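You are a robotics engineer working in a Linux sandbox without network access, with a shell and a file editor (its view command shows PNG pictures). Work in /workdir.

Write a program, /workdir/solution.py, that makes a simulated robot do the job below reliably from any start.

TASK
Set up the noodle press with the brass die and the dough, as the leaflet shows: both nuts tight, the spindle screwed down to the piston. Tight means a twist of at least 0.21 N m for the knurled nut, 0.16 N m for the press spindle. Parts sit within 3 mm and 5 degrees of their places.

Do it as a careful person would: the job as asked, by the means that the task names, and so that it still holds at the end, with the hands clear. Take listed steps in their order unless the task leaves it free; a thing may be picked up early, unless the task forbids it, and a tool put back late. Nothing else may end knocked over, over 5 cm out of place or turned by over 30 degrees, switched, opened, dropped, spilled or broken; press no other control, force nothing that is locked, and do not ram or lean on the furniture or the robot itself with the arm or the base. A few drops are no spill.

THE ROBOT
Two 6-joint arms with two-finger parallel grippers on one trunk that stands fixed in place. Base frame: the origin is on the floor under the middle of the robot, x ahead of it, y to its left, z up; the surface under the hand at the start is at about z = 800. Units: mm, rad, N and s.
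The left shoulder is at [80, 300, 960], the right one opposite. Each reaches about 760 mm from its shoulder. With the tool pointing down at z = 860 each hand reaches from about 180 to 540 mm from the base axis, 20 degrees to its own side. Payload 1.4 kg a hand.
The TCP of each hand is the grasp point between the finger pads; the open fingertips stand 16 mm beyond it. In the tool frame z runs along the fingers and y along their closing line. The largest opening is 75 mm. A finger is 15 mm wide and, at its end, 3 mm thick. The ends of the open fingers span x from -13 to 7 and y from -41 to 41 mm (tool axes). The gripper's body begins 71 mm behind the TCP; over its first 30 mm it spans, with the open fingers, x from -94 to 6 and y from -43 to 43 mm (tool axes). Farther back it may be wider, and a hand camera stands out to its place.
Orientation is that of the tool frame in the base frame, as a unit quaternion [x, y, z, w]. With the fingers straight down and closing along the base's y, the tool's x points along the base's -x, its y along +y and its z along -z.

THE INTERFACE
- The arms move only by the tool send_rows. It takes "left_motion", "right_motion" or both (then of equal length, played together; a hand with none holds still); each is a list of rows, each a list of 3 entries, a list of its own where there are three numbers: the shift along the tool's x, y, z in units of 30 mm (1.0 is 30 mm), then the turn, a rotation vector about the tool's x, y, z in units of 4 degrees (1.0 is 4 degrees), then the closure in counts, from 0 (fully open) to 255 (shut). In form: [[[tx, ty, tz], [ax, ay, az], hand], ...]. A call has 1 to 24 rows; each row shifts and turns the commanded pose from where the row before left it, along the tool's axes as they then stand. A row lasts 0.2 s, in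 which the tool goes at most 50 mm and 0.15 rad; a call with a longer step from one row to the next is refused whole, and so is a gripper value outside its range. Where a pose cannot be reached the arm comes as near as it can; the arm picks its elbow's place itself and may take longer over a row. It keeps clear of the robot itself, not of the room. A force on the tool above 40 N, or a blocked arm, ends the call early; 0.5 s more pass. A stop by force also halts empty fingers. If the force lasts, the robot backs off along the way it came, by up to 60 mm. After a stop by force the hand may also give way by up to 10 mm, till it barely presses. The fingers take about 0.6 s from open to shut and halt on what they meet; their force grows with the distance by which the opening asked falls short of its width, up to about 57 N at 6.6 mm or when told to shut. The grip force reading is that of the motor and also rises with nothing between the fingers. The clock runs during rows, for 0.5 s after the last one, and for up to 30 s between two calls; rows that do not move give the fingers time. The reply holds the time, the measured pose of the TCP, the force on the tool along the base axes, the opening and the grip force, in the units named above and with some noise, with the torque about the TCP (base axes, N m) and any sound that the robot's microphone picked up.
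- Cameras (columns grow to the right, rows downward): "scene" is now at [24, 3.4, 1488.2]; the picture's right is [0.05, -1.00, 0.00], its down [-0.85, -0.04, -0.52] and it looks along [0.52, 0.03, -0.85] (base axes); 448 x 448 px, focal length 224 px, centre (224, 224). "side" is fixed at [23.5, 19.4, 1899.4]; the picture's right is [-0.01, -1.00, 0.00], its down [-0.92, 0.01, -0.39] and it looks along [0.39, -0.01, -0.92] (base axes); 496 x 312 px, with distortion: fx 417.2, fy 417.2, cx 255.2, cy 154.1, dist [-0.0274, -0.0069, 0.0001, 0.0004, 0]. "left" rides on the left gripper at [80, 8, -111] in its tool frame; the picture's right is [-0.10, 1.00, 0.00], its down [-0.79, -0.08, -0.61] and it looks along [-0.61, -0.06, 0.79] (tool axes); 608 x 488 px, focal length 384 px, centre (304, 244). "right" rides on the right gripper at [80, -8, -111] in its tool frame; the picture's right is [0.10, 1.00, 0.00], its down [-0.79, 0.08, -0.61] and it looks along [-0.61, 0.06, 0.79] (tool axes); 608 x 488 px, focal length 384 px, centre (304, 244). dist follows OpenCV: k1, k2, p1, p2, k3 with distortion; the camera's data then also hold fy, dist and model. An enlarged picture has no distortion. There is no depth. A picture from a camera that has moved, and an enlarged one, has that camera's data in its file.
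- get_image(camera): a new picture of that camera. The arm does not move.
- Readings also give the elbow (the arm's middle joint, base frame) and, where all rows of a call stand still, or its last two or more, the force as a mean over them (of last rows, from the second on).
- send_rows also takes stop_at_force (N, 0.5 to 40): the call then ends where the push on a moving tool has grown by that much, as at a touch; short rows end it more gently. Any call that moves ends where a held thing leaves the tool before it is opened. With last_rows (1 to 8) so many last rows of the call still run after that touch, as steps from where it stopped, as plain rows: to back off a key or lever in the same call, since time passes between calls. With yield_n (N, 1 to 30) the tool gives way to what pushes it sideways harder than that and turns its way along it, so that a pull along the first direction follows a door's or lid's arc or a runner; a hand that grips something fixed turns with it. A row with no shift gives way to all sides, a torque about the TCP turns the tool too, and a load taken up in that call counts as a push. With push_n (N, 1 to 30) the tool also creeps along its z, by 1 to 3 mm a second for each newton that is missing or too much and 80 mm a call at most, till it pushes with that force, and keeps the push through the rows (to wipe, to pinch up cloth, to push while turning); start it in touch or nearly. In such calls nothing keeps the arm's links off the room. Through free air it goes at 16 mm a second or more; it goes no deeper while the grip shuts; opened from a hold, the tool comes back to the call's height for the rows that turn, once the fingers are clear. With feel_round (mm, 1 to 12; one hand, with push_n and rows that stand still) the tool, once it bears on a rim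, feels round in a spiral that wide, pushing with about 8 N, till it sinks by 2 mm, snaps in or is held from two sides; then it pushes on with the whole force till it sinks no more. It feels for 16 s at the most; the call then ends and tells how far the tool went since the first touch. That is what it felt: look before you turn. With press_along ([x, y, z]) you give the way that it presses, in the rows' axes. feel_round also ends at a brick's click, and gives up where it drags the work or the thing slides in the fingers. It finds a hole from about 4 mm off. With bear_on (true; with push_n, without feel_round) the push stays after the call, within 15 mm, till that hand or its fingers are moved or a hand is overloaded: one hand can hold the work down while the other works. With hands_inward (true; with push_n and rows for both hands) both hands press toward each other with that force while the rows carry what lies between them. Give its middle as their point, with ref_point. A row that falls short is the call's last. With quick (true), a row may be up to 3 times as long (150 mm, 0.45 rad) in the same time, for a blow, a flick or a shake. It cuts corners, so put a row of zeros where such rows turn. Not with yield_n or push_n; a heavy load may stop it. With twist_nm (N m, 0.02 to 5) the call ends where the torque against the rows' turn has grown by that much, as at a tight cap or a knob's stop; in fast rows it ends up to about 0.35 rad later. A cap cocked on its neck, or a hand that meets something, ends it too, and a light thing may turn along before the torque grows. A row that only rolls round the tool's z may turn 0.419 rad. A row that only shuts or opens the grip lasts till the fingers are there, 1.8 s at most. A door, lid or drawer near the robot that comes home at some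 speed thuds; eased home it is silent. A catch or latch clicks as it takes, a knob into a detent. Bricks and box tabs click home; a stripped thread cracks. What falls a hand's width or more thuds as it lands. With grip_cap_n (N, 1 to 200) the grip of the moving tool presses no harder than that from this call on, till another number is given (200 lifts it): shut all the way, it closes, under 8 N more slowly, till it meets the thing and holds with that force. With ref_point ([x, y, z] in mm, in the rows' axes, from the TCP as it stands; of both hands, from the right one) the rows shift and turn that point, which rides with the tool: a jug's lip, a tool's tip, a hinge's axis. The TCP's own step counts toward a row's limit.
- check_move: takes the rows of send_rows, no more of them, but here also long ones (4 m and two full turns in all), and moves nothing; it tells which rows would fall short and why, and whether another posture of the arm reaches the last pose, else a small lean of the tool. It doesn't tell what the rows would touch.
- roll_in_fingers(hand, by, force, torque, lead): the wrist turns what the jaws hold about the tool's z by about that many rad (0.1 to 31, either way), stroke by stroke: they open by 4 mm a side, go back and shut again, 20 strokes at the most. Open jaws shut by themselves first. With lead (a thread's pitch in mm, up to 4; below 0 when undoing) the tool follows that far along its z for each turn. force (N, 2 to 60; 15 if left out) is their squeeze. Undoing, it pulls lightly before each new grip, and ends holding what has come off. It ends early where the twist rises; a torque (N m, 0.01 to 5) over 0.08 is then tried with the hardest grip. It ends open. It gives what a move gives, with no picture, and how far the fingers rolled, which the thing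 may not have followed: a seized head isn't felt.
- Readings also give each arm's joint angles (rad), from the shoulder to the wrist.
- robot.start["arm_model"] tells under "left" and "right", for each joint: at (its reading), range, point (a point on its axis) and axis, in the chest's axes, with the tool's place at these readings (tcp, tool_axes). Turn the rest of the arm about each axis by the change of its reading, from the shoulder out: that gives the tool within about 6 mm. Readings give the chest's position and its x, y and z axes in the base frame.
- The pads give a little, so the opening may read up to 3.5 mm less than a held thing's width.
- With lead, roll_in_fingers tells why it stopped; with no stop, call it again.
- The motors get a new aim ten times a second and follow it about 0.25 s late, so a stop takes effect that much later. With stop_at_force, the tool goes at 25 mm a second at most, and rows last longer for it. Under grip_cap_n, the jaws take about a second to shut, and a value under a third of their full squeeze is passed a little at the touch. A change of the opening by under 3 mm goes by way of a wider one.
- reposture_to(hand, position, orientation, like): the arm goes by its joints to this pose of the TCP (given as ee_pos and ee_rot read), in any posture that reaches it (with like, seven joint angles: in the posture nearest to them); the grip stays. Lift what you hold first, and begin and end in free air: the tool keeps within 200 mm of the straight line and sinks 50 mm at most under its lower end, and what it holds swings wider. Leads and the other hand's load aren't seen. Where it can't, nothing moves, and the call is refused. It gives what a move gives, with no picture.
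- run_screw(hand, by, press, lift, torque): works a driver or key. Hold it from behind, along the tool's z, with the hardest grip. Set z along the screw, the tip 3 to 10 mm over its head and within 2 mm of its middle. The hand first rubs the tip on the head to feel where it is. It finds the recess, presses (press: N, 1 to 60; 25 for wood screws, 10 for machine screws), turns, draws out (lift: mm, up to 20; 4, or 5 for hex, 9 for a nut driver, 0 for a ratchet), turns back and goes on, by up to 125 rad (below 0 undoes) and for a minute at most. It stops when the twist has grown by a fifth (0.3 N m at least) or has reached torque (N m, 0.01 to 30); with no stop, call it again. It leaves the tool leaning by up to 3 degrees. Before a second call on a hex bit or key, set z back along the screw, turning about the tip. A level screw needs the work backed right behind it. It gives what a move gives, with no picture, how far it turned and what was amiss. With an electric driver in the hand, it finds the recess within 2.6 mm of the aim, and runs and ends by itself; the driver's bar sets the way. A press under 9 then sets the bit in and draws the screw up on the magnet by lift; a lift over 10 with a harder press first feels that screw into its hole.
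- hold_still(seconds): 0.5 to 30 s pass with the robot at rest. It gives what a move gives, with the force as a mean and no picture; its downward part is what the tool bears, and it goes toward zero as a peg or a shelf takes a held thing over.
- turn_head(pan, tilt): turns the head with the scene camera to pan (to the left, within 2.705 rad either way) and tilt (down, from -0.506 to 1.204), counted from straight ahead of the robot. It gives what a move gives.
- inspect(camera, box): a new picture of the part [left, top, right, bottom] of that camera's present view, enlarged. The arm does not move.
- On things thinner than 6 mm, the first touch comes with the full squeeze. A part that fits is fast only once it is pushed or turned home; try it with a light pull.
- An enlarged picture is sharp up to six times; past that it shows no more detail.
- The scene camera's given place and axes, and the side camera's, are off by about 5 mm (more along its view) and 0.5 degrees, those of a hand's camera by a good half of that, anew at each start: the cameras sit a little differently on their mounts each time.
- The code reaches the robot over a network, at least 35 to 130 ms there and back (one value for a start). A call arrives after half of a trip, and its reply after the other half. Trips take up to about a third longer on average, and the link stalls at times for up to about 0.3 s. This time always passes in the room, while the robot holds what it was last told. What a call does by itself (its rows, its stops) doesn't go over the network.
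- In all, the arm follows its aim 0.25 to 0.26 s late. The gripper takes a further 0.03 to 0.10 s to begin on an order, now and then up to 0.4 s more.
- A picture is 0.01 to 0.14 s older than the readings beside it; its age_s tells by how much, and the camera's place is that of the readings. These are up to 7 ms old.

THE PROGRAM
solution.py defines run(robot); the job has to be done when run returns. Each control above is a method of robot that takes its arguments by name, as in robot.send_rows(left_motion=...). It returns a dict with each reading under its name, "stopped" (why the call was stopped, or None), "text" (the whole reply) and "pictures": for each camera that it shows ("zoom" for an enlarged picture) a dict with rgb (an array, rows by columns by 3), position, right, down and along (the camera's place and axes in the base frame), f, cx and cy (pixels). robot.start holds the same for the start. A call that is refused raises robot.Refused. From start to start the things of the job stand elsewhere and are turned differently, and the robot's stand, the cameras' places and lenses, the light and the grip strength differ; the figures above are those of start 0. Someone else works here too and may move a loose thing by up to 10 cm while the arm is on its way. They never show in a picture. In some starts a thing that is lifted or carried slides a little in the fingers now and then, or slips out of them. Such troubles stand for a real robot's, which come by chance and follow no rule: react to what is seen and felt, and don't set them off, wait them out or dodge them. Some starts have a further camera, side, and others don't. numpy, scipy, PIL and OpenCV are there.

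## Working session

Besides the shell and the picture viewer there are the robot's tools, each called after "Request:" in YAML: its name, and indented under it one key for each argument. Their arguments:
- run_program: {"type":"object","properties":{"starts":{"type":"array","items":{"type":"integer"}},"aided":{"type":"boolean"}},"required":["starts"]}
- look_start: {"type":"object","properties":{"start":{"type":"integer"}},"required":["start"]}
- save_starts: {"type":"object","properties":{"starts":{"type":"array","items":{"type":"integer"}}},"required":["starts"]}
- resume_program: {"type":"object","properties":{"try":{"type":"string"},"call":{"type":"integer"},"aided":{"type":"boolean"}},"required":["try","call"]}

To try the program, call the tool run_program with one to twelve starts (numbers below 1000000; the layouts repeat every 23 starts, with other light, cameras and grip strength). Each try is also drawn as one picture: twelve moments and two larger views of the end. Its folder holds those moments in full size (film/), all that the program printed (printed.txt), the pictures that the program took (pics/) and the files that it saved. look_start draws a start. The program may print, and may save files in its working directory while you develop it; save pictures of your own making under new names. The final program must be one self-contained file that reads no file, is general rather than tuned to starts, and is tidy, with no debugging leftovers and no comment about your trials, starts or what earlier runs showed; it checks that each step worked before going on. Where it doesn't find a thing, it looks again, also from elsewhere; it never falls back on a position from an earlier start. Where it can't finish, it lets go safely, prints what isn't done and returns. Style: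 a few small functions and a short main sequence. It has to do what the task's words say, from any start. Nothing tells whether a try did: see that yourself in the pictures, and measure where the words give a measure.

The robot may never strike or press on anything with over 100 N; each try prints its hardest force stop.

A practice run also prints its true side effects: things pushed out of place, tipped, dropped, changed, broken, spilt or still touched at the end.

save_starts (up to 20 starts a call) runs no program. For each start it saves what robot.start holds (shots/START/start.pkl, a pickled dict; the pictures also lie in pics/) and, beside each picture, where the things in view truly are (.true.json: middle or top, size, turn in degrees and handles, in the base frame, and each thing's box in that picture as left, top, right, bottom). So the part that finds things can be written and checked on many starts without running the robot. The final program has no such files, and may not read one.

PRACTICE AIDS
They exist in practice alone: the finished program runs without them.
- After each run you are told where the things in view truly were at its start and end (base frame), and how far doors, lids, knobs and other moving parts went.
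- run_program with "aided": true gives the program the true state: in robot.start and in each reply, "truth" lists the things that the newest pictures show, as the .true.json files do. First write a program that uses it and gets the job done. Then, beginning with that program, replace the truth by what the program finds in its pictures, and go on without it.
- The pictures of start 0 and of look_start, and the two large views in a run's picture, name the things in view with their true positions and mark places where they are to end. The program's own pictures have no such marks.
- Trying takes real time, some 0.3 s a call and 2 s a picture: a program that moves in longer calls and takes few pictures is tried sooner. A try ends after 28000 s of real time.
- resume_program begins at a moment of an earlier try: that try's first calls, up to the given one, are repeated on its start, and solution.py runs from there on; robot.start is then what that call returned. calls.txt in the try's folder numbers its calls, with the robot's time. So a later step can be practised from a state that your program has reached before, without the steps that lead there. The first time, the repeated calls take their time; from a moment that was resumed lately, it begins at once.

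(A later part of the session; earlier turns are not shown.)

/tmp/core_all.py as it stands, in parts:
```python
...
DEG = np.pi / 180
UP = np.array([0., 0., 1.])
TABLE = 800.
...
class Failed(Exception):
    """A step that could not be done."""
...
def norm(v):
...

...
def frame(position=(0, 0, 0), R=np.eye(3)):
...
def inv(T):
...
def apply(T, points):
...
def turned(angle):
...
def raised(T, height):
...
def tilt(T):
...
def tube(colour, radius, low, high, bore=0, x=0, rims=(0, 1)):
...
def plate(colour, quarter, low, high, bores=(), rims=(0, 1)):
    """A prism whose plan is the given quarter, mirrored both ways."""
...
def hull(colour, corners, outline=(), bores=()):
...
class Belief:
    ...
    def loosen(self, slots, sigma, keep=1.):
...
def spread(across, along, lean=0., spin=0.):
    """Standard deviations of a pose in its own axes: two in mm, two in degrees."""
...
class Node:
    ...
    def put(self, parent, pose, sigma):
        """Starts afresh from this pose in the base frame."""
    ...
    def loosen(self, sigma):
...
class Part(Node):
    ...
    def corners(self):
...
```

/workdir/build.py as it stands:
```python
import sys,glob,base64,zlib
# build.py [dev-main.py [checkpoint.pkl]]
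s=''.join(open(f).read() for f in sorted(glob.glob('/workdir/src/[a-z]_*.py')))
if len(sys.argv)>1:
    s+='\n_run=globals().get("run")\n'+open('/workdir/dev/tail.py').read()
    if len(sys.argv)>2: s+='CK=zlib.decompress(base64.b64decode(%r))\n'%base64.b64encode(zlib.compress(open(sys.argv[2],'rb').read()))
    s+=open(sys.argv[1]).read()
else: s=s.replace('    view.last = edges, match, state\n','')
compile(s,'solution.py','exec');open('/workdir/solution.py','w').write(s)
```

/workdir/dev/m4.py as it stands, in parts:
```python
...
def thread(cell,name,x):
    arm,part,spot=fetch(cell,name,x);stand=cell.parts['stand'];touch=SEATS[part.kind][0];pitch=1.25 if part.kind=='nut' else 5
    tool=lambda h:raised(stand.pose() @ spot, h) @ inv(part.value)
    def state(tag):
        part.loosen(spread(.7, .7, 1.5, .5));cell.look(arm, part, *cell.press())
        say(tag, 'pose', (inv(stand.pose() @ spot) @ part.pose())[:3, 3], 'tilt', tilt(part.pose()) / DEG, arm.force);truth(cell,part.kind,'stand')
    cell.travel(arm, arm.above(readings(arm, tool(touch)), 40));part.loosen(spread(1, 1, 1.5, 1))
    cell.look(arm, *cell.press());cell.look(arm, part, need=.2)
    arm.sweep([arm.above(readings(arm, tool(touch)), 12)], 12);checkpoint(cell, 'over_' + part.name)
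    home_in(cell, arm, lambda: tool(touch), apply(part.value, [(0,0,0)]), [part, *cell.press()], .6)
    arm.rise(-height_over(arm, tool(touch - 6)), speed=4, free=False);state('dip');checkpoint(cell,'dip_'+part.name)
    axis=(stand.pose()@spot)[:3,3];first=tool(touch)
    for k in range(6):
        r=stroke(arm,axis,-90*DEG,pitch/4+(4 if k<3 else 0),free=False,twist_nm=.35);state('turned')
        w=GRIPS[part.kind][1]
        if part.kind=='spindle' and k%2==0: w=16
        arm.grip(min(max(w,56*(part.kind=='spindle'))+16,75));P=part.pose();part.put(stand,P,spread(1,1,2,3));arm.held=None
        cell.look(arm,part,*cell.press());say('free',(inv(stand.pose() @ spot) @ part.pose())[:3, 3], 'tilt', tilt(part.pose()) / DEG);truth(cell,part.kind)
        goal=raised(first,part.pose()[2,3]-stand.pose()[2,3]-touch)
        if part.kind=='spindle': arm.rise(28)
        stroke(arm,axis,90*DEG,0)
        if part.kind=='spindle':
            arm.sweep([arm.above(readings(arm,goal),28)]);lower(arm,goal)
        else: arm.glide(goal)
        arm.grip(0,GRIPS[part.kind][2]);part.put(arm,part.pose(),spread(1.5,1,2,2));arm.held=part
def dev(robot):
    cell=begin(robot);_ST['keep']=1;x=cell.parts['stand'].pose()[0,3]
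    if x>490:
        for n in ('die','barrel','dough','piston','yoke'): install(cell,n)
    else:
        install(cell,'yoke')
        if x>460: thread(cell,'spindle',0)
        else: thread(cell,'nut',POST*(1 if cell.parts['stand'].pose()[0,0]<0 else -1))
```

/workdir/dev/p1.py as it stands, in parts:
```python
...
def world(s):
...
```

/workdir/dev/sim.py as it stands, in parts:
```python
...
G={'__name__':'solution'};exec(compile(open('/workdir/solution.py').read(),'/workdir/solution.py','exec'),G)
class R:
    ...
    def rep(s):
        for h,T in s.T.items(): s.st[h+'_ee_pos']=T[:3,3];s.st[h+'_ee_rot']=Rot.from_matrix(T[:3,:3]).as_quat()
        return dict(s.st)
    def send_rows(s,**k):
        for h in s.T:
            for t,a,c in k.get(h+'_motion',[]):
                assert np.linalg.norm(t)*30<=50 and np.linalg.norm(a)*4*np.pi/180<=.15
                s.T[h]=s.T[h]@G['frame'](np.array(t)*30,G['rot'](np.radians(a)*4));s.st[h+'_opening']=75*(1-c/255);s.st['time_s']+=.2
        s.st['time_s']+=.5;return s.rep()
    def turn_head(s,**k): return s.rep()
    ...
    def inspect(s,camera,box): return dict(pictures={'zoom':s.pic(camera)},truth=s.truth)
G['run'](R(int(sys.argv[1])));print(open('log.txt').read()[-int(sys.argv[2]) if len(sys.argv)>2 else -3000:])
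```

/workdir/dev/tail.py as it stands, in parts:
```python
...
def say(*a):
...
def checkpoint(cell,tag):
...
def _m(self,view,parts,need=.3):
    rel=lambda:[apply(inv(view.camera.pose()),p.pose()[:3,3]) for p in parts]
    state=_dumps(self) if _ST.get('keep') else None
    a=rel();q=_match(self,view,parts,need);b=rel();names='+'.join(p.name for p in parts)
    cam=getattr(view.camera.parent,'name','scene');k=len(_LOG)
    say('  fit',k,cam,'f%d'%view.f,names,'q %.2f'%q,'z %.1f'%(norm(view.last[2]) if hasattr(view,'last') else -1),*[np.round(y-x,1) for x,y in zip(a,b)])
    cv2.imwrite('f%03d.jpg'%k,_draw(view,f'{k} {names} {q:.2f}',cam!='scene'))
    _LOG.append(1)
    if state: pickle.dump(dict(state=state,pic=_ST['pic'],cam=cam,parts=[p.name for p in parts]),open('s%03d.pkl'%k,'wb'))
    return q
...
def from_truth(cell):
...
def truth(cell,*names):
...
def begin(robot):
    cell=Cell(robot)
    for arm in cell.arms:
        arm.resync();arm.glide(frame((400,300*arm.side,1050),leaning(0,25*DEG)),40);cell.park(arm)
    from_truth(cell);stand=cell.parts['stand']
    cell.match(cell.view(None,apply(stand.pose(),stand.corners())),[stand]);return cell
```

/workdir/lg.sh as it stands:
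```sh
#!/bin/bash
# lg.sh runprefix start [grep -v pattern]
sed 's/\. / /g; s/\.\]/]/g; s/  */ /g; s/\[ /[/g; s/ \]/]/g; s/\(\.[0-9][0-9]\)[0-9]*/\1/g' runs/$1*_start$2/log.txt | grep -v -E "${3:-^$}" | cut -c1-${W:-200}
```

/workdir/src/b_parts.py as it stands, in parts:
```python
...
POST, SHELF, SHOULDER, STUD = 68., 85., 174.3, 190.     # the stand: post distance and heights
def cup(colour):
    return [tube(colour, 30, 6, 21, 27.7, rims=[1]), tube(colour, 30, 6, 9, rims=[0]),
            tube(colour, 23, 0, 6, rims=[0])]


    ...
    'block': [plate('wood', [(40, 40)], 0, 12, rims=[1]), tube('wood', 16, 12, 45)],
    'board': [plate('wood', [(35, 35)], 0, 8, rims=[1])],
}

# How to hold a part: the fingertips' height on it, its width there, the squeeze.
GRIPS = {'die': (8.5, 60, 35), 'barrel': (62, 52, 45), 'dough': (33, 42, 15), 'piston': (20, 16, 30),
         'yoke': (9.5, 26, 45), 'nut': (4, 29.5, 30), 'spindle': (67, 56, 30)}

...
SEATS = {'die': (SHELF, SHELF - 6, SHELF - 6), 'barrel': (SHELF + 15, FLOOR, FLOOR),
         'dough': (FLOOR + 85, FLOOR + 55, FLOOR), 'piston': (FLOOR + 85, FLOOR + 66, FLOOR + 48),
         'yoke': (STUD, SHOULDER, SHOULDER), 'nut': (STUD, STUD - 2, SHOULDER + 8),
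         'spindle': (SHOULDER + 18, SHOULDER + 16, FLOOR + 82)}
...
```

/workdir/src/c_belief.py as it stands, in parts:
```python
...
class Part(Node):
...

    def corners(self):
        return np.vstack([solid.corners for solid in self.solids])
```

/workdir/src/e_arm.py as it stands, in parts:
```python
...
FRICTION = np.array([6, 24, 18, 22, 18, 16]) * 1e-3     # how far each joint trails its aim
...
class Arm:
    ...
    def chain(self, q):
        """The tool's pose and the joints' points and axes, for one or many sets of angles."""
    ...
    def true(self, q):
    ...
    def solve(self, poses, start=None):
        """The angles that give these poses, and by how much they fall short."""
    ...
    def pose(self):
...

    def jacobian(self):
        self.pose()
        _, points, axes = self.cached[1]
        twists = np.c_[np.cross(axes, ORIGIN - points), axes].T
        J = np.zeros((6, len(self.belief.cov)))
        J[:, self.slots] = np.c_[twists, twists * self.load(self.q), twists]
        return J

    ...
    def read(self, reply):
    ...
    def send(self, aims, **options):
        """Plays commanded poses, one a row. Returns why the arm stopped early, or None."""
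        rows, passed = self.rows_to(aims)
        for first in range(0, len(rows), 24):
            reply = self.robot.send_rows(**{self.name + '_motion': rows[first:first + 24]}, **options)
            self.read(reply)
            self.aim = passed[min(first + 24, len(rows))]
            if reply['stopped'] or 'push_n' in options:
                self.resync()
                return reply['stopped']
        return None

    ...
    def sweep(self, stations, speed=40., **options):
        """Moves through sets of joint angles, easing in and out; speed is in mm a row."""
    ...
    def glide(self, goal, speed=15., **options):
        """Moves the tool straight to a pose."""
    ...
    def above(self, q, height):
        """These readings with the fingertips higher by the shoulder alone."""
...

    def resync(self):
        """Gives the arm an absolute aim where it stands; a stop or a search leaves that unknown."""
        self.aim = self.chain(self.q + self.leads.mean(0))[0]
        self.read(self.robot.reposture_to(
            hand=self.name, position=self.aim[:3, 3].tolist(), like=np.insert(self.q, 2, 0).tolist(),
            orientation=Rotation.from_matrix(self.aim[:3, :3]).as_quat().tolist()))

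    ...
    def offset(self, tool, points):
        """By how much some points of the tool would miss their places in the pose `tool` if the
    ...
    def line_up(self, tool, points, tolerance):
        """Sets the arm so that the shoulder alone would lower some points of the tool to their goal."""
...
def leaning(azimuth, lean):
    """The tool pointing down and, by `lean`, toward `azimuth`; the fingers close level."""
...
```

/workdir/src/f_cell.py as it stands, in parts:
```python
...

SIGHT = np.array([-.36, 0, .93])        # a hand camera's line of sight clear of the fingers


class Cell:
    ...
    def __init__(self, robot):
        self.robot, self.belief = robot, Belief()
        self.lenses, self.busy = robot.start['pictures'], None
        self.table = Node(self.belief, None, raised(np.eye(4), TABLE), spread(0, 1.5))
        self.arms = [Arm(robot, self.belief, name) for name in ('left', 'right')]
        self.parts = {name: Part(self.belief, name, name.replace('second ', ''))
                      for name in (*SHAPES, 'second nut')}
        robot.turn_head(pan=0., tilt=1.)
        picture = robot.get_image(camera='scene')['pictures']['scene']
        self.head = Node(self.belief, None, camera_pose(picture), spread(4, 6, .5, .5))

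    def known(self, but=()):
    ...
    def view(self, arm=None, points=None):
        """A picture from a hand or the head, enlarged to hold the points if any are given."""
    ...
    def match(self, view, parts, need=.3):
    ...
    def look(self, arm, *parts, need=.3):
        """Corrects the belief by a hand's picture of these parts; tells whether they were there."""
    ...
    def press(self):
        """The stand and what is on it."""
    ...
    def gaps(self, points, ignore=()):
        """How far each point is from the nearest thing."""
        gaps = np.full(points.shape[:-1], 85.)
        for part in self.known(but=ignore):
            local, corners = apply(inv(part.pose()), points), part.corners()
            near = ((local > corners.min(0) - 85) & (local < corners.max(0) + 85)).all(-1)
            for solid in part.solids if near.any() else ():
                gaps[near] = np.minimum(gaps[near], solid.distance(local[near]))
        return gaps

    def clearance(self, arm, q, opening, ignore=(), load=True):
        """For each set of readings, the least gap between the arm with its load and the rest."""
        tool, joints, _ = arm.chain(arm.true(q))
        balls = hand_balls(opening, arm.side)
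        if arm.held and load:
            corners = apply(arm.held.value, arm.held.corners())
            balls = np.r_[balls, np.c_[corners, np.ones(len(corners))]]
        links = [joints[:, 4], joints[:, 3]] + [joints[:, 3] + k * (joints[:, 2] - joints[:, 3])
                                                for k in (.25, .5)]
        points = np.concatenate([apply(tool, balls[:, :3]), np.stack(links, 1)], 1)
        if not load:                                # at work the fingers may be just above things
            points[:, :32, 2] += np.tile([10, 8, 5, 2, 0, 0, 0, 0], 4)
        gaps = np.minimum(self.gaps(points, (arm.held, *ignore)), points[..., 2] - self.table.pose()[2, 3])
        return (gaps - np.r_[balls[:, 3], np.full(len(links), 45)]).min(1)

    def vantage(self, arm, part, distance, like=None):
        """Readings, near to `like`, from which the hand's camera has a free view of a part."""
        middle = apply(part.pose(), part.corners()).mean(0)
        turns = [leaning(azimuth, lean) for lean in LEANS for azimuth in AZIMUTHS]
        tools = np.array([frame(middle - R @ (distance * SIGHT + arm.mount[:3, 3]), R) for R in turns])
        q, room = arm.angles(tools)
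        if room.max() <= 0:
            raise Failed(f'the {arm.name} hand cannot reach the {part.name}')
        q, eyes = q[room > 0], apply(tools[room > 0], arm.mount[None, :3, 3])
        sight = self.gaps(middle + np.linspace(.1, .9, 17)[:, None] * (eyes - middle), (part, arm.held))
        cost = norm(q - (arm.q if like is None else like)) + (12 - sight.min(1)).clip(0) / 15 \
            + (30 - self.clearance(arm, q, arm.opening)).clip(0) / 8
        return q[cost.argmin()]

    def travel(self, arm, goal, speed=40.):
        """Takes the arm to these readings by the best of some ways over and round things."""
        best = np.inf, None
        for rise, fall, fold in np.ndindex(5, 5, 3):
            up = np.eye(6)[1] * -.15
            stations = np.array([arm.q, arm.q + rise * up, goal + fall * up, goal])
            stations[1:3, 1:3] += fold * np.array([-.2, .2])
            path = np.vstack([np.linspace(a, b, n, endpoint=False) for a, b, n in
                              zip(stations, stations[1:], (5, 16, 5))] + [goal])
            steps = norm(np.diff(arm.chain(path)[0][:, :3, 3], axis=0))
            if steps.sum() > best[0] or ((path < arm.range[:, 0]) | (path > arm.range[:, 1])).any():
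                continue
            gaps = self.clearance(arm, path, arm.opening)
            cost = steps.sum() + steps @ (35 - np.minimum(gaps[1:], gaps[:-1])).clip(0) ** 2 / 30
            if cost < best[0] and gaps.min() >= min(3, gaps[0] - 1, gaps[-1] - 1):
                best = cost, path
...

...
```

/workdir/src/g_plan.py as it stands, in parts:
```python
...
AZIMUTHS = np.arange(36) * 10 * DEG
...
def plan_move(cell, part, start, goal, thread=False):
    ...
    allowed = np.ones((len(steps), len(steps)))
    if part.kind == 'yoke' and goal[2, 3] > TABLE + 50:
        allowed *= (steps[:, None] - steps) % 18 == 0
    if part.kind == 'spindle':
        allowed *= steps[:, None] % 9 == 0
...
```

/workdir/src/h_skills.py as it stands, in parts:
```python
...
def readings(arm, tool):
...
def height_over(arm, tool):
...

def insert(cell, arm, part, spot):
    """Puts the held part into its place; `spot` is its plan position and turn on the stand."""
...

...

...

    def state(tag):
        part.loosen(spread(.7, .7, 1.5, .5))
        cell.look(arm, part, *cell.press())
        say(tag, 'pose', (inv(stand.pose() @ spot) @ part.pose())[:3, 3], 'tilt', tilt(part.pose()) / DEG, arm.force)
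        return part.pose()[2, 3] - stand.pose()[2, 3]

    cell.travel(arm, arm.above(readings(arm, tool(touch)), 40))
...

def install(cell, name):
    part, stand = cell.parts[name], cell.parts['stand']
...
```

```bash
cd /workdir && python3 - <<'EOF'
def sub(f,a,b,n=1):
    s=open(f).read(); assert a in s,(f,a); open(f,'w').write(s.replace(a,b,n))
sub('src/b_parts.py',"""    'board': [plate('wood', [(35, 35)], 0, 8, rims=[1])],
""","""    'board': [plate('wood', [(35, 35)], 0, 8, rims=[1])],
    'trunk': [plate('black', [(385, 172)], -100, 48)]
    + [hull('black', [(side * 300 + x, y, z) for x in (-60, 60) for y in (0, -135) for z in (0, 210)])
       for side in (-1, 1)],
""")
sub('src/b_parts.py',"'yoke': (9.5, 26, 45)","'yoke': (7.5, 26, 55)")
sub('src/b_parts.py',"tube(colour, 23, 0, 6, rims=[0])]","tube(colour, 23.5, 1.5, 6, rims=[]), tube(colour, 22.2, 0, 1.5, rims=[0])]")
sub('src/e_arm.py',"""            if reply['stopped'] or 'push_n' in options:
                self.resync()
                return reply['stopped']
""","""            stopped = reply['stopped'] or ('out of reach' if 'out of reach' in reply['text'] else None)
            if stopped:
                self.resync()
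                return stopped
""")
sub('src/e_arm.py',"""    def resync(self):""","""    def wiggle(self, radius):
        \"\"\"Circles the wrist while the shoulder keeps pressing, so that a held part finds its seat.\"\"\"
        middle = self.solve(self.aim, self.q)[0][0]
        middle[3:5] = (self.q + self.leads.mean(0))[3:5]
        row = np.arange(1, 25)[:, None]
        size = np.interp(row, [0, 2, 15, 23], [0, 1, 1, 0]) * (FRICTION + radius / 185)
        circle = np.eye(6)[3] * np.cos(row * np.pi / 4) + np.eye(6)[4] * np.sin(row * np.pi / 4)
        self.send(self.chain(middle + size * circle)[0])

    def resync(self):""")
sub('src/e_arm.py',"""    def jacobian(self):
        self.pose()""","""    def corners(self):
        return np.vstack([solid.corners for solid in self.solids])

    def jacobian(self):
        self.pose()""")
sub('src/f_cell.py',"""        robot.turn_head(pan=0., tilt=1.)
""","""        self.parts['trunk'].put(self.table, self.table.pose() @ turned(np.pi / 2), np.zeros(6))
        robot.turn_head(pan=0., tilt=1.)
""")
sub('src/f_cell.py',"""        for part in self.known(but=ignore):
            local""","""        for part in self.known(but=ignore) + [arm for arm in self.arms if arm not in ignore]:
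            local""")
sub('src/f_cell.py',"self.gaps(points, (arm.held, *ignore))","self.gaps(points, (arm, arm.held, *ignore))")
sub('src/f_cell.py',"(eyes - middle), (part, arm.held))","(eyes - middle), (part, arm, arm.held))")
s=open('src/f_cell.py').read()
a=s.index('    def travel(');
s=s[:a]+'''    def route(self, arm, goal):
        """The best of some ways over and round things to these readings."""
        best = np.inf, None
        for rise, fall, fold in np.ndindex(5, 5, 3):
            up = np.eye(6)[1] * -.15
            stations = np.array([arm.q, arm.q + rise * up, goal + fall * up, goal])
            stations[1:3, 1:3] += fold * np.array([-.2, .2])
            path = np.vstack([np.linspace(a, b, n, endpoint=False) for a, b, n in
                              zip(stations, stations[1:], (5, 16, 5))] + [goal])
            steps = norm(np.diff(arm.chain(path)[0][:, :3, 3], axis=0))
            if steps.sum() > best[0] or ((path < arm.range[:, 0]) | (path > arm.range[:, 1])).any():
                continue
            gaps = self.clearance(arm, path, arm.opening)
            cost = steps.sum() + steps @ (35 - np.minimum(gaps[1:], gaps[:-1])).clip(0) ** 2 / 30
            if cost < best[0] and gaps.min() >= min(3, gaps[0] - 1, gaps[-1] - 1):
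                best = cost, path
        if best[1] is None:
            raise Failed(f'the {arm.name} hand finds no free way')
        return best[1][1:]

    def travel(self, arm, goal, speed=40.):
        stopped = arm.sweep(self.route(arm, goal), speed)
        if stopped == 'out of reach':
            arm.sweep(self.route(arm, goal), speed)
        elif stopped:
            raise Failed(f'the {arm.name} hand was stopped on its way')

    def park(self, arm):
        """Takes an arm aside, to where its camera watches the press."""
        usual = np.array([-.5 * arm.side, -.45, 1.95, 1.2, 1.57 - .75 * arm.side, -1.65 * arm.side])
        q = usual + np.random.default_rng(0).uniform(-.28, .28, (4000, 6))
        cost = norm(q - usual) / 8
        if self.parts['stand'].known:
            seen = apply(inv(arm.chain(arm.true(q))[0]), [apply(self.parts['stand'].pose(), 150 * UP)])
            seen = seen[:, 0] - arm.mount[:3, 3]
            cost += norm(seen / norm(seen)[:, None] - (-.5, 0, .866))
        if norm(q[cost.argmin()] - arm.q) > .25:
            self.travel(arm, q[cost.argmin()])

    def watch(self, part, spot):
        """Corrects the belief by the parked arm's close-up of a place on the stand and a part there."""
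        arm = self.arms[self.busy is self.arms[0]]
        points = np.r_[apply(part.pose(), part.corners()), apply(self.parts['stand'].pose(), [spot])]
        points = np.r_[points + 18, points - 18]
        return self.match(self.view(arm, points), list(dict.fromkeys([part, *self.press()])), .25) >= .25

    def use(self, arm):
        """Clears the other arm away; an arm's first job is to look at the stand, to learn its errors."""
        other, stand = self.arms[arm is self.arms[0]], self.parts['stand']
        if self.busy is not arm:
            self.park(other)
            self.look(other, *self.press())
        self.busy = arm
        if not arm.checked:
            dx, dy, _ = stand.pose()[:3, 3] - arm.points[0]
            like = frame(stand.pose()[:3, 3] + 250 * UP, leaning(np.arctan2(dy, dx), 35 * DEG))
            self.travel(arm, self.vantage(arm, stand, 380, arm.solve(like @ frame(-200 * UP))[0][0]))
            if not self.look(arm, *self.press()):
                raise Failed('the stand is not where it was')
            arm.checked = True
'''
open('src/f_cell.py','w').write(s)

sub('src/g_plan.py',"""    if part.kind == 'yoke' and goal[2, 3] > TABLE + 50:
        allowed *= (steps[:, None] - steps) % 18 == 0
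""","""    if part.kind == 'yoke' and goal[2, 3] > TABLE + 50:     # best crosswise, with both studs in view
        allowed *= ((steps[:, None] - steps) % 18 == 0) * (.5 + .5 * abs(np.sin(AZIMUTHS)))
""")
s=open('src/h_skills.py').read()
a=s.index('def insert(');b=s.index('def install(')
s=s[:a]+'''def sight(cell, arm, part, spot):
    """Looks at the held part and its place from the hand and from the side."""
    seen = [cell.look(arm, part, *cell.press(), need=.25), cell.watch(part, spot)]
    if not any(seen):
        raise Failed(f'the {part.name} or the stand is not where it was')


def hover(cell, arm, part, spot):
    """Brings the held part just over its place; `spot` is its plan position and turn on the stand."""
    stand, touch = cell.parts['stand'], SEATS[part.kind][0]
    holes = [(-POST, 0, 0), (POST, 0, 0)] if part.kind == 'yoke' else [(0, 0, 0)]

    def tool():
        return raised(stand.pose() @ spot, touch) @ inv(part.value)

    for height in (40, 11)[norm(arm.pose()[:3, 3] - tool()[:3, 3]) < 30:]:
        cell.travel(arm, arm.above(readings(arm, tool()), height), height)
        part.loosen(spread(1, 1, 1.5, 1))
        sight(cell, arm, part, spot[:3, 3] + touch * UP)
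    checkpoint(cell, 'over_' + part.name)
    for attempt in range(4):
        if arm.offset(tool(), apply(part.value, holes))[0] < .8 + .15 * attempt:
            break
        arm.line_up(tool(), apply(part.value, holes), .6)
        sight(cell, arm, part, spot[:3, 3] + touch * UP)


def level(cell, part):
    """The height of a part's foot on the stand."""
    return apply(inv(cell.parts['stand'].pose()), part.pose()[:3, 3])[2]


def insert(cell, arm, part, spot):
    """Puts the held part into its place."""
    stand, (touch, release, rest) = cell.parts['stand'], SEATS[part.kind]
    depth = min(touch - release, 6)

    def state(tag):
        say(tag, 'pose', (inv(stand.pose() @ spot) @ part.pose())[:3, 3], 'tilt', tilt(part.pose()) / DEG, arm.force)

    for _ in range(3):
        hover(cell, arm, part, spot)
        arm.rise(touch - depth - 3 - level(cell, part), speed=4, free=False)
        state('dip')
        for radius in (2, 5, 8):
            if level(cell, part) > touch - .6 * depth:
                arm.wiggle(radius)
                state('wiggled')
        part.loosen(spread(.7, .7, 1.5, .5))
        sight(cell, arm, part, spot[:3, 3] + touch * UP)
        state('seen')
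        if level(cell, part) < touch - depth / 2:
            break
        arm.rise(14)
    else:
        raise Failed(f'the {part.name} does not go in')
    if level(cell, part) > release + 2:
        arm.rise(release - level(cell, part), speed=6, free=False)
        state('deep')


'''+s[b:]
open('src/h_skills.py','w').write(s)
sub('dev/tail.py',"arm.resync();arm.glide(frame((400,300*arm.side,1050),leaning(0,25*DEG)),40);cell.park(arm)\n    from_truth(cell);stand=cell.parts['stand']\n    cell.match(cell.view(None,apply(stand.pose(),stand.corners())),[stand]);return cell",
"arm.resync();arm.glide(frame((400,300*arm.side,1050),leaning(0,25*DEG)),40);cell.park(arm)\n    from_truth(cell);stand=cell.parts['stand']\n    cell.match(cell.view(None,apply(stand.pose(),stand.corners())),[stand]);return cell")
sub('dev/tail.py',"""say('  fit',k,cam,'f%d'%view.f,names,'q %.2f'%q,'z %.1f'%(norm(view.last[2]) if hasattr(view,'last') else -1),*[np.round(y-x,1) for x,y in zip(a,b)])""",
"""say('  fit',k,cam[0],'f%d'%view.f,parts[0].name+'+'*(len(parts)>1),'q %.2f'%q,'z %.1f'%(norm(view.last[2]) if hasattr(view,'last') else -1),*[np.round(y-x,1) for x,y in zip(a[:2],b)])""")
s=open('dev/m4.py').read()
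a=s.index("    def state(tag):");b=s.index("    axis=(stand")
s=s[:a]+'''    def state(tag):
        part.loosen(spread(.7, .7, 1.5, .5));sight(cell,arm,part,spot[:3,3]+touch*UP)
        say(tag, 'pose', (inv(stand.pose() @ spot) @ part.pose())[:3, 3], 'tilt', tilt(part.pose()) / DEG, arm.force);truth(cell,part.kind,'stand')
    hover(cell,arm,part,spot)
    arm.rise(-height_over(arm, tool(touch - 6)), speed=4, free=False);state('dip');checkpoint(cell,'dip_'+part.name)
'''+s[b:]
s=s.replace("cell.look(arm,part,*cell.press());say('free'","sight(cell,arm,part,spot[:3,3]+touch*UP);say('free'")
s=s.replace("""    if x>490:
        for n in ('die','barrel','dough','piston','yoke'): install(cell,n)
    else:
        install(cell,'yoke')
""","""    if x>490:
        for n in ('die','barrel','dough','piston','yoke'): install(cell,n)
        thread(cell,'nut',POST*(1 if cell.parts['stand'].pose()[0,0]<0 else -1))
    else:
        install(cell,'yoke')
""")
open('dev/m4.py','w').write(s)
EOF
python3 build.py dev/m4.py && python3 dev/sim.py 12 300; cd dev; python3 p1.py
```

```text
EXC
n.py", line 1207, in _sd
    r=_send(self,aims,**k)
  File "/workdir/solution.py", line 659, in send
    stopped = reply['stopped'] or ('out of reach' if 'out of reach' in reply['text'] else None)
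                                                                       ~~~~~^^^^^^^^
KeyError: 'text'


0 | die 0.80l28 | bar 0.98l20 | pis 0.97l28 | yok 0.96r28 | nut 0.85r46 | sec 0.73r46 | spi 0.80r60 | 9s
1 | die 0.71l28 | bar 0.98l20 | dou 0.79r52 | pis 0.97l28 | yok 0.91l28 | nut 0.76r46 | sec 0.79l41 | spi 0.80l60 | 11s
2 | die 0.80l28 | bar 0.98r20 | dou 0.97l28 | pis 0.97l28 | yok 0.84r28 | nut 0.95r35 | sec 0.56r41 | spi 0.75r52 | 10s
3 | die 0.80l28 | bar 0.97l28 | dou 0.90r52 | pis 0.97l28 | yok 0.98r20 | nut 0.95r35 | sec 0.90l46 | spi 0.80r60 | 10s
4 | die 0.80l28 | bar 0.97l28 | dou 0.97l28 | pis 0.97l28 | yok 0.76r28 | nut 0.93r41 | sec 0.74l41 | spi 0.80r60 | 10s
5 | die 0.80l28 | bar 0.95l35 | dou 0.95l35 | pis 0.95l35 | yok 0.51l41 | nut 0.89l46 | sec 0.19r46 | spi 0.70r68 | 9s
6 | die 0.80l28 | bar 0.97l28 | dou 0.98r20 | pis 0.95l35 | yok 0.96r28 | nut 0.92r46 | sec 0.52r35 | spi 0.80r60 | 9s
7 | die 0.16l46 | bar 0.90l52 | dou 0.90l52 | pis 0.97r28 | yok 0.86r46 | nut 0.94r41 | sec 0.18r41 | spi 0.72r68 | 9s
8 | die 0.66l28 | bar 0.97l28 | dou 0.97l28 | pis 0.97l28 | yok 0.83r28 | nut 0.95r35 | sec 0.69r41 | spi 0.76r52 | 8s
9 | die 0.17l46 | bar 0.97r28 | dou 0.98r20 | pis 0.98r20 | yok 0.96r28 | nut 0.97r28 | sec 0.79r41 | spi 0.77r46 | 9s
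10 | die 0.17l46 | bar 0.94l41 | dou 0.92l46 | pis 0.94r41 | yok 0.86r46 | nut 0.64l46 | sec 0.50r46 | spi 0.57r68 | 7s
11 | die 0.80r28 | bar 0.95l35 | dou 0.92r46 | pis 0.97r28 | yok 0.89r28 | nut 0.66r28 | sec 0.86r41 | spi 0.76r52 | 7s
12 | die 0.71l28 | bar 0.97l28 | dou 0.95l35 | pis 0.96l28 | yok 0.92l35 | nut 0.82r46 | sec 0.78l46 | spi 0.64r68 | 9s
13 | die 0.80l28 | bar 0.98r20 | dou 0.97l28 | pis 0.98r20 | yok 0.98r20 | nut 0.94r35 | sec 0.86r41 | spi 0.80r60 | 8s
14 | die 0.80l28 | bar 0.97l28 | dou 0.95l35 | pis 0.95l35 | yok 0.15l46 | nut 0.79l41 | sec 0.35r46 | spi 0.73l60 | 8s
15 | die 0.80r28 | bar 0.98r20 | dou 0.94l41 | pis 0.94l41 | yok 0.92r28 | nut 0.96r28 | sec 0.69r41 | spi 0.78r60 | 8s
16 | die 0.80l28 | bar 0.98l20 | dou 0.97l28 | pis 0.97l28 | yok 0.84r35 | nut 0.92l35 | sec 0.62l41 | spi 0.79l60 | 9s
17 | die 0.80l28 | bar 0.97l28 | dou 0.95l35 | pis 0.95l35 | yok 0.95r35 | nut 0.90r46 | sec 0.63l46 | spi 0.68r52 | 9s
18 | die 0.80l28 | bar 0.98l20 | dou 0.97l28 | pis 0.97l28 | yok 0.91l41 | nut 0.89l46 | sec 0.83r46 | spi 0.64r68 | 9s
19 | die 0.60l28 | bar 0.98l20 | dou 0.97l28 | pis 0.98l20 | yok 0.98r20 | nut 0.97r28 | sec 0.94l41 | spi 0.66r41 | 10s
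```

```bash
cd /workdir && sed -i "s/return dict(s.st)/return dict(s.st,text='')/" dev/sim.py && python3 dev/sim.py 12 300
```

```text
EXC
'dough','piston','yoke'): install(cell,n)
                                                       ~~~~~~~^^^^^^^^
  File "/workdir/solution.py", line 1243, in install
    arm,part,spot=fetch(cell,name);stand=cell.parts['stand']
    ^^^^^^^^^^^^^
TypeError: cannot unpack non-iterable NoneType object
```

Request:
run_program:
  starts: [12,16,18,7]
  aided: true

```text
start 12: the program ran to its end; ended at 39 s after 23 calls; force stops 0; side effects: np die is still touched; picture: runs/017_start12/film.png
truly, at the start (base frame, mm): press stand middle [504.0, 50.0, 895.0], turned 64.0 degrees; round noodle die middle [321.0, 1.0, 810.0], turned -88.0 degrees; press barrel middle [545.0, 223.0, 842.0], turned 82.0 degrees; rice dough roll middle [314.0, 113.0, 824.0], turned -147.0 degrees; press piston middle [372.0, 355.0, 817.0], turned 76.0 degrees; press yoke middle [361.0, -162.0, 809.0], turned 149.0 degrees; knurled nut middle [443.0, -336.0, 808.0], turned -72.0 degrees; knurled nut middle [286.0, -277.0, 808.0], turned -124.0 degrees; press spindle middle [597.0, -203.0, 854.0], turned -83.0 degrees; dough board middle [460.0, 310.0, 804.0], turned -86.0 degrees; flat noodle die middle [350.0, 205.0, 810.0], turned -90.0 degrees; spindle block middle [597.0, -203.0, 822.0], turned -98.0 degrees; steel bowl middle [590.0, -545.0, 830.0], turned 90.0 degrees; leaflet middle [742.0, 158.0, 933.0], turned -86.0 degrees; tea towel middle [700.0, 568.0, 803.0]; round chopping block middle [470.0, -710.0, 825.0], turned 90.0 degrees
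truly, at the end (base frame, mm): press stand middle [504.0, 50.0, 895.0], turned 64.0 degrees; round noodle die middle [317.0, 5.0, 830.0], turned -87.0 degrees; press barrel middle [545.0, 223.0, 842.0], turned 82.0 degrees; rice dough roll middle [314.0, 113.0, 824.0], turned -147.0 degrees; press piston middle [372.0, 355.0, 817.0], turned 76.0 degrees; press yoke middle [361.0, -162.0, 809.0], turned 149.0 degrees; knurled nut middle [443.0, -336.0, 808.0], turned -72.0 degrees; knurled nut middle [286.0, -277.0, 808.0], turned -124.0 degrees; press spindle middle [597.0, -203.0, 854.0], turned -83.0 degrees; flat noodle die middle [350.0, 205.0, 810.0], turned -90.0 degrees; dough board middle [460.0, 310.0, 804.0], turned -86.0 degrees; spindle block middle [597.0, -203.0, 822.0], turned -98.0 degrees; leaflet middle [742.0, 158.0, 933.0], turned -86.0 degrees
EXC

start 16: the program ran to its end; ended at 45 s after 23 calls; force stops 0; side effects: np yoke is still touched; picture: runs/017_start16/film.png
truly, at the start (base frame, mm): press stand middle [448.0, 50.0, 895.0], turned 178.0 degrees; round noodle die middle [436.0, 206.0, 810.0], turned -65.0 degrees; press barrel middle [498.0, 390.0, 842.0], turned -71.0 degrees; rice dough roll middle [403.0, 419.0, 824.0], turned 60.0 degrees; press piston middle [415.0, -90.0, 817.0], turned -132.0 degrees; press yoke middle [303.0, -217.0, 809.0], turned 74.0 degrees; knurled nut middle [291.0, 29.0, 808.0], turned 92.0 degrees; knurled nut middle [314.0, -46.0, 808.0], turned 169.0 degrees; press spindle middle [527.0, -171.0, 854.0], turned -69.0 degrees; dough board middle [410.0, 310.0, 804.0], turned -86.0 degrees; flat noodle die middle [300.0, 205.0, 810.0], turned -90.0 degrees;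 spindle block middle [527.0, -171.0, 822.0], turned -84.0 degrees; leaflet middle [658.0, 173.0, 933.0], turned -88.0 degrees; steel bowl middle [540.0, -545.0, 830.0], turned 90.0 degrees; tea towel middle [650.0, 568.0, 803.0]
truly, at the end (base frame, mm): press stand middle [448.0, 50.0, 895.0], turned 178.0 degrees; round noodle die middle [436.0, 206.0, 810.0], turned -65.0 degrees; press barrel middle [498.0, 390.0, 842.0], turned -71.0 degrees; rice dough roll middle [403.0, 419.0, 824.0], turned 60.0 degrees; press piston middle [415.0, -90.0, 817.0], turned -132.0 degrees; press yoke middle [301.0, -216.0, 834.0], turned 84.0 degrees; knurled nut middle [291.0, 29.0, 808.0], turned 92.0 degrees; knurled nut middle [314.0, -46.0, 808.0], turned 169.0 degrees; press spindle middle [527.0, -171.0, 854.0], turned -69.0 degrees; spindle block middle [527.0, -171.0, 822.0], turned -84.0 degrees; dough board middle [410.0, 310.0, 804.0], turned -86.0 degrees; flat noodle die middle [300.0, 205.0, 810.0], turned -90.0 degrees; leaflet middle [658.0, 173.0, 933.0], turned -88.0 degrees; steel bowl middle [540.0, -545.0, 830.0], turned 90.0 degrees
EXC

start 18: the program ran to its end; ended at 44 s after 25 calls; force stops 0; side effects: np yoke is still touched; picture: runs/017_start18/film.png
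truly, at the start (base frame, mm): press stand middle [467.0, 61.0, 895.0], turned 61.0 degrees; round noodle die middle [260.0, 8.0, 810.0], turned -76.0 degrees; press barrel middle [512.0, 236.0, 842.0], turned 33.0 degrees; rice dough roll middle [225.0, 131.0, 824.0], turned -164.0 degrees; press piston middle [311.0, -81.0, 817.0], turned -157.0 degrees; press yoke middle [266.0, -220.0, 809.0], turned -59.0 degrees; knurled nut middle [413.0, -150.0, 808.0], turned 96.0 degrees; knurled nut middle [354.0, -405.0, 808.0], turned -25.0 degrees; press spindle middle [607.0, -200.0, 854.0], turned -100.0 degrees; dough board middle [410.0, 260.0, 804.0], turned -86.0 degrees; flat noodle die middle [300.0, 155.0, 810.0], turned -90.0 degrees; spindle block middle [607.0, -200.0, 822.0], turned -115.0 degrees; steel bowl middle [540.0, -595.0, 830.0], turned 90.0 degrees; tea towel middle [650.0, 518.0, 803.0]; leaflet middle [717.0, 111.0, 933.0], turned -82.0 degrees
truly, at the end (base frame, mm): press stand middle [467.0, 61.0, 895.0], turned 61.0 degrees; round noodle die middle [260.0, 8.0, 810.0], turned -76.0 degrees; press barrel middle [512.0, 236.0, 842.0], turned 33.0 degrees; rice dough roll middle [225.0, 131.0, 824.0], turned -164.0 degrees; press piston middle [311.0, -81.0, 817.0], turned -157.0 degrees; press yoke middle [263.0, -214.0, 820.0], turned -58.0 degrees; knurled nut middle [413.0, -150.0, 808.0], turned 96.0 degrees; knurled nut middle [354.0, -405.0, 808.0], turned -25.0 degrees; press spindle middle [607.0, -200.0, 854.0], turned -100.0 degrees; spindle block middle [607.0, -200.0, 822.0], turned -115.0 degrees; flat noodle die middle [300.0, 155.0, 810.0], turned -90.0 degrees
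EXC

start 7: the program ran to its end; ended at 48 s after 26 calls; force stops 0; side effects: np die is still touched; picture: runs/017_start7/film.png
truly, at the start (base frame, mm): press stand middle [527.0, -120.0, 895.0], turned 20.0 degrees; round noodle die middle [440.0, 293.0, 810.0], turned 18.0 degrees; press barrel middle [426.0, 208.0, 842.0], turned -100.0 degrees; rice dough roll middle [639.0, 80.0, 824.0], turned -105.0 degrees; press piston middle [505.0, 60.0, 817.0], turned 152.0 degrees; press yoke middle [501.0, -339.0, 809.0], turned 97.0 degrees; knurled nut middle [369.0, -109.0, 808.0], turned 8.0 degrees; knurled nut middle [377.0, -412.0, 808.0], turned -133.0 degrees; press spindle middle [649.0, -366.0, 854.0], turned -103.0 degrees; dough board middle [510.0, 160.0, 804.0], turned -86.0 degrees; flat noodle die middle [400.0, 55.0, 810.0], turned -90.0 degrees; round chopping block middle [520.0, -860.0, 825.0], turned 90.0 degrees; steel bowl middle [640.0, -695.0, 830.0], turned 90.0 degrees; tea towel middle [750.0, 418.0, 803.0]; spindle block middle [649.0, -366.0, 822.0], turned -118.0 degrees
truly, at the end (base frame, mm): press stand middle [527.0, -120.0, 895.0], turned 20.0 degrees; round noodle die middle [438.0, 292.0, 834.0], turned 18.0 degrees; press barrel middle [426.0, 208.0, 842.0], turned -100.0 degrees; rice dough roll middle [639.0, 80.0, 824.0], turned -105.0 degrees; press piston middle [505.0, 60.0, 817.0], turned 152.0 degrees; press yoke middle [501.0, -339.0, 809.0], turned 97.0 degrees; knurled nut middle [369.0, -109.0, 808.0], turned 8.0 degrees; knurled nut middle [377.0, -412.0, 808.0], turned -133.0 degrees; press spindle middle [649.0, -366.0, 854.0], turned -103.0 degrees; dough board middle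 [510.0, 160.0, 804.0], turned -86.0 degrees; flat noodle die middle [400.0, 55.0, 810.0], turned -90.0 degrees; tea towel middle [750.0, 418.0, 803.0]; leaflet middle [806.0, 35.0, 933.0], turned -94.0 degrees
EXC
```

```bash
cd /workdir && W=170 ./lg.sh 017 12 'File|\^\^' | tail -22; python3 - <<'EOF'
s=open('dev/sim.py').read()
s=s.replace("G['run'](R(","""G['fit']=lambda *a,**k:.6
_grip=G['Arm'].grip;_init=G['Cell'].__init__;CELL=[]
def init(s,r): _init(s,r);CELL.append(s)
G['Cell'].__init__=init
def send_hook(rb,h):
    c=CELL[-1];arm=c.arms[h=='right'];p=min((p for p in c.known() if p.kind in G['GRIPS']),key=lambda p:np.linalg.norm(G['apply'](p.pose(),G['GRIPS'][p.kind][0]*G['UP'])-G['apply'](arm.pose(),G['TIP'])))
    return G['GRIPS'][p.kind][1]-1
G['run'](R(""").replace("s.st[h+'_opening']=75*(1-c/255);","s.st[h+'_opening']=75*(1-c/255) if c<255 else send_hook(s,h);")
open('dev/sim.py','w').write(s)
EOF
```

```text
 16 #10 fit 0 s f1093 stand q 0.71 z 1.1 [-6.2 -3.3 2.7]
 16 #10 PLAN die 0.69 left 28.0
 21 #12 fit 1 r f383 stand q 0.00 z -1.0 [0 0 0]
 24 #14 fit 2 l f383 stand q 0.72 z 0.8 [4.8 -1.5 -0.2]
 27 #15 grip 75 -> 75.0 0.1 F [-1.2 2 -2.6]
 30 #17 fit 3 l f383 die q 0.58 z 0.8 [-1 0.6 2.7]
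 33 #19 fit 4 l f383 die q 0.54 z 1.1 [0.9 1.1 -0.5]
 35 #20 lower 1 [-0.3 -0.9 1.6]
 36 #21 grip 0 -> 59.1 30.4 F [-2 2.3 1.1]
 38 #23 fit 5 l f383 die q 0.39 z 0.7 [-0.8 -0.2 0.3]
 38 #23 Traceback (most recent call last):
 try: dev(Spy(robot))
 for n in ('die','barrel','dough','piston','yoke'): install(cell,n)
 insert(cell, arm, part, spot)
 hover(cell, arm, part, spot)
 for height in (40, 11)[norm(arm.pose()[:3, 3] - tool()[:3, 3]) < 30:]:
TypeError: slice indices must be integers or None or have an __index__ method
```

```bash
cd /workdir && sed -i 's/for height in (40, 11)\[norm(arm.pose()\[:3, 3\] - tool()\[:3, 3\]) < 30:\]:/for height in (40, 11) if norm(arm.pose()[:3, 3] - tool()[:3, 3]) > 30 else (11,):/' src/h_skills.py; python3 mont.py v/a.png 3 0.7 runs/017_start{12,16}/f001.jpg runs/017_start12/film/05*; grep ' 1[01] ' -m3 runs/017_start12/joints.txt | head -0;  head -8 runs/017_start12/joints.txt | cut -d' ' -f1-14;  W=170 ./lg.sh 017 16 'File|\^\^' | head -5;  W=170 ./lg.sh 017 18 'File|\^\^' | head -16
```

```text
4 1 -0.0056 0.0299 1.4868 1.1686 1.5529 0.0164 0.0038 0.0422 1.5184 1.1452 1.5736 0.0103
5 1 -0.5229 -0.5229 1.9255 1.2289 0.7901 -1.6474 -0.5204 -0.5133 1.9112 1.2157 0.8081 -1.6406
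7 -1 -0.0064 0.0295 1.4872 1.1686 1.5886 0.0157 -0.0039 0.0519 1.508 1.1472 1.5745 0.0018
8 -1 0.4905 -0.5269 1.9255 1.2281 2.3256 1.6837 0.4823 -0.5147 1.9089 1.2056 2.3068 1.6654
11 -1 0.7847 -0.3239 1.6684 0.912 2.0479 1.8469 0.7819 -0.3349 1.6888 0.9418 2.066 1.8341
13 1 0.5292 0.1036 1.3078 1.2609 1.5886 0.0118 0.5242 0.0856 1.33 1.2464 1.571 -0.0021
15 1 0.5292 0.1036 1.3078 1.2609 1.5886 0.0118 0.5248 0.0862 1.3281 1.2478 1.5726 0.0
16 1 0.7839 0.1278 2.0967 0.4919 1.3647 -0.3921 0.7771 0.1102 2.0871 0.51 1.3789 -0.3796
 16 #10 fit 0 s f1091 stand q 0.58 z 1.3 [-0.5 -4.1 -0.8]
 16 #10 PLAN yoke 0.84 right 35.00
 21 #12 fit 1 l f383 stand q 0.59 z 2.2 [-9.9 0.3 8.7]
 28 #14 fit 2 r f383 stand q 0.56 z 2.2 [12.3 -13.1 -4.5]
 30 #15 grip 56 -> 55.8 0.1 F [-1.9 -1.9 -3.2]
 16 #10 fit 0 s f1034 stand q 0.72 z 2.8 [2.3 0.6 17]
 16 #10 PLAN yoke 0.90 left 41.00
 21 #12 fit 1 r f383 stand q 0.00 z -1.0 [0 0 0]
 24 #14 fit 2 l f383 stand q 0.57 z 0.7 [-8.7 8.4 4.6]
 27 #15 grip 56 -> 56.1 0.1 F [-2 2.1 -1.8]
 32 #17 fit 3 l f383 yoke q 0.56 z 1.8 [2.3 4.5 5]
 36 #19 fit 4 l f383 yoke q 0.55 z 1.2 [-1.6 -2.4 1.2]
 41 #21 lower 2 [2.5 2 0.7]
 42 #22 grip 0 -> 25.2 49.8 F [-1.4 3.1 2.4]
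 44 #25 fit 5 l f383 yoke q 0.62 z 1.3 [-0.4 -1.1 -1.2]
 44 #25 Traceback (most recent call last):
 try: dev(Spy(robot))
 install(cell,'yoke')
 insert(cell, arm, part, spot)
 hover(cell, arm, part, spot)
 for height in (40, 11)[norm(arm.pose()[:3, 3] - tool()[:3, 3]) < 30:]:
```

View /workdir/v/a.png

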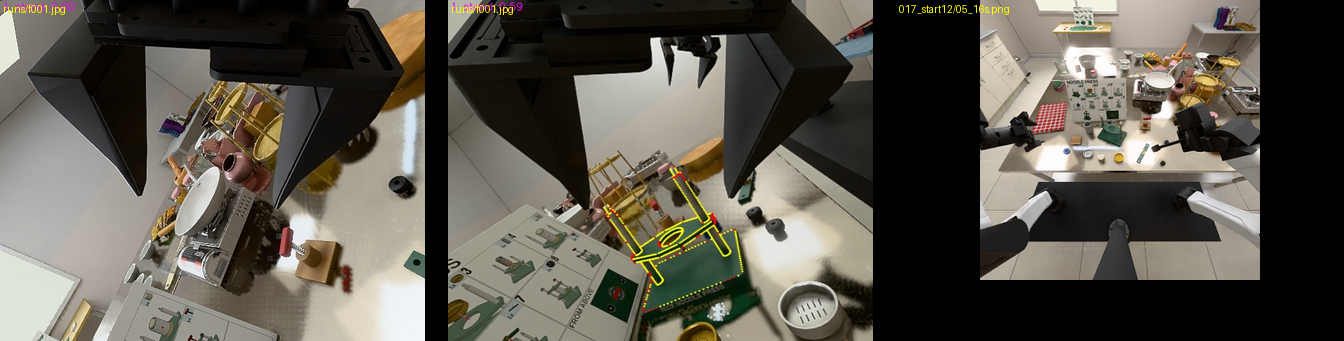

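```bash
cd /workdir && python3 - <<'EOF'
def sub(f,a,b,n=1):
    s=open(f).read(); assert a in s,(f,a); open(f,'w').write(s.replace(a,b,n))
sub('src/f_cell.py',"""        usual = np.array([-.5 * arm.side, -.45, 1.95, 1.2, 1.57 - .75 * arm.side, -1.65 * arm.side])
        q = usual + np.random.default_rng(0).uniform(-.28, .28, (4000, 6))
        cost = norm(q - usual) / 8
""","""        q = PARKED + np.random.default_rng(0).uniform(-.28, .28, (4000, 6))
        cost = norm(q - PARKED) / 8
""")
sub('src/f_cell.py',"""clear of the fingers
""","""clear of the fingers
PARKED = np.array([-.5, -.45, 1.95, 1.2, .82, -1.65])
""")
EOF
cat > dev/c7.py <<'EOF'
from p1 import *
cell=world(12)
for a in cell.arms: print(a.chain(PARKED)[0][:3].round(2).tolist())
EOF
(cd dev; python3 c7.py); python3 build.py dev/m4.py && for s in 12 18; do python3 dev/sim.py $s 500; done
```

```text
[[-0.03, 0.8, 0.6, 313.83], [0.81, 0.37, -0.45, 346.15], [-0.58, 0.47, -0.66, 1072.29]]
[[-0.03, -0.8, 0.6, 313.78], [-0.81, 0.37, 0.45, -345.8], [-0.58, -0.47, -0.66, 1072.24]]
EXC
ll, arm, part, spot)
    ~~~~~~^^^^^^^^^^^^^^^^^^^^^^^
  File "/workdir/solution.py", line 1089, in insert
    hover(cell, arm, part, spot)
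    ~~~~~^^^^^^^^^^^^^^^^^^^^^^^
  File "/workdir/solution.py", line 1064, in hover
    cell.travel(arm, arm.above(readings(arm, tool()), height), height)
                               ~~~~~~~~^^^^^^^^^^^^^
  File "/workdir/solution.py", line 985, in readings
    raise Failed(f'the {arm.name} hand cannot reach')
solution.Failed: the left hand cannot reach


EXC
Traceback (most recent call last):
  File "/workdir/solution.py", line 1202, in run
    try: dev(Spy(robot))
         ~~~^^^^^^^^^^^^
  File "/workdir/solution.py", line 1281, in dev
    install(cell,'yoke')
    ~~~~~~~^^^^^^^^^^^^^
  File "/workdir/solution.py", line 1244, in install
    insert(cell, arm, part, spot)
    ~~~~~~^^^^^^^^^^^^^^^^^^^^^^^
  File "/workdir/solution.py", line 1103, in insert
    raise Failed(f'the {part.name} does not go in')
solution.Failed: the yoke does not go in
```

```bash
cd /workdir && sed -i "s/^G\['fit'\]=lambda/_loc=G['Arm'].locate;G['Arm'].locate=lambda s,r,j=None:_loc(s,r);G['FRICTION']*=.02\nG['fit']=lambda/" dev/sim.py; for s in 12 18; do python3 dev/sim.py $s 400; done
```

```text
EXC
 @ spot, SEATS[part.kind][2]))
    ~~~~~~^^^^^^^^^^^^^^^^^^^^^^^^^^^^^^^^^^^^^^^^^^^^^^^^^^^^^^^^^^^^^^^^^^^^
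  File "/workdir/solution.py", line 1045, in let_go
    arm.glide(arm.pose() @ frame(-50 * UP))
    ~~~~~~~~~^^^^^^^^^^^^^^^^^^^^^^^^^^^^^^
  File "/workdir/solution.py", line 699, in glide
    raise Failed(f'the {self.name} hand cannot reach')
solution.Failed: the left hand cannot reach


EXC
y", line 1254, in thread
    arm,part,spot=fetch(cell,name,x);stand=cell.parts['stand'];touch=SEATS[part.kind][0];pitch=1.25 if part.kind=='nut' else 5
                  ~~~~~^^^^^^^^^^^^^
  File "/workdir/solution.py", line 1234, in fetch
    say('PLAN', name, merit, arm.name, 180 - tilt(hold) / DEG)
                             ^^^^^^^^
AttributeError: 'NoneType' object has no attribute 'name'
```

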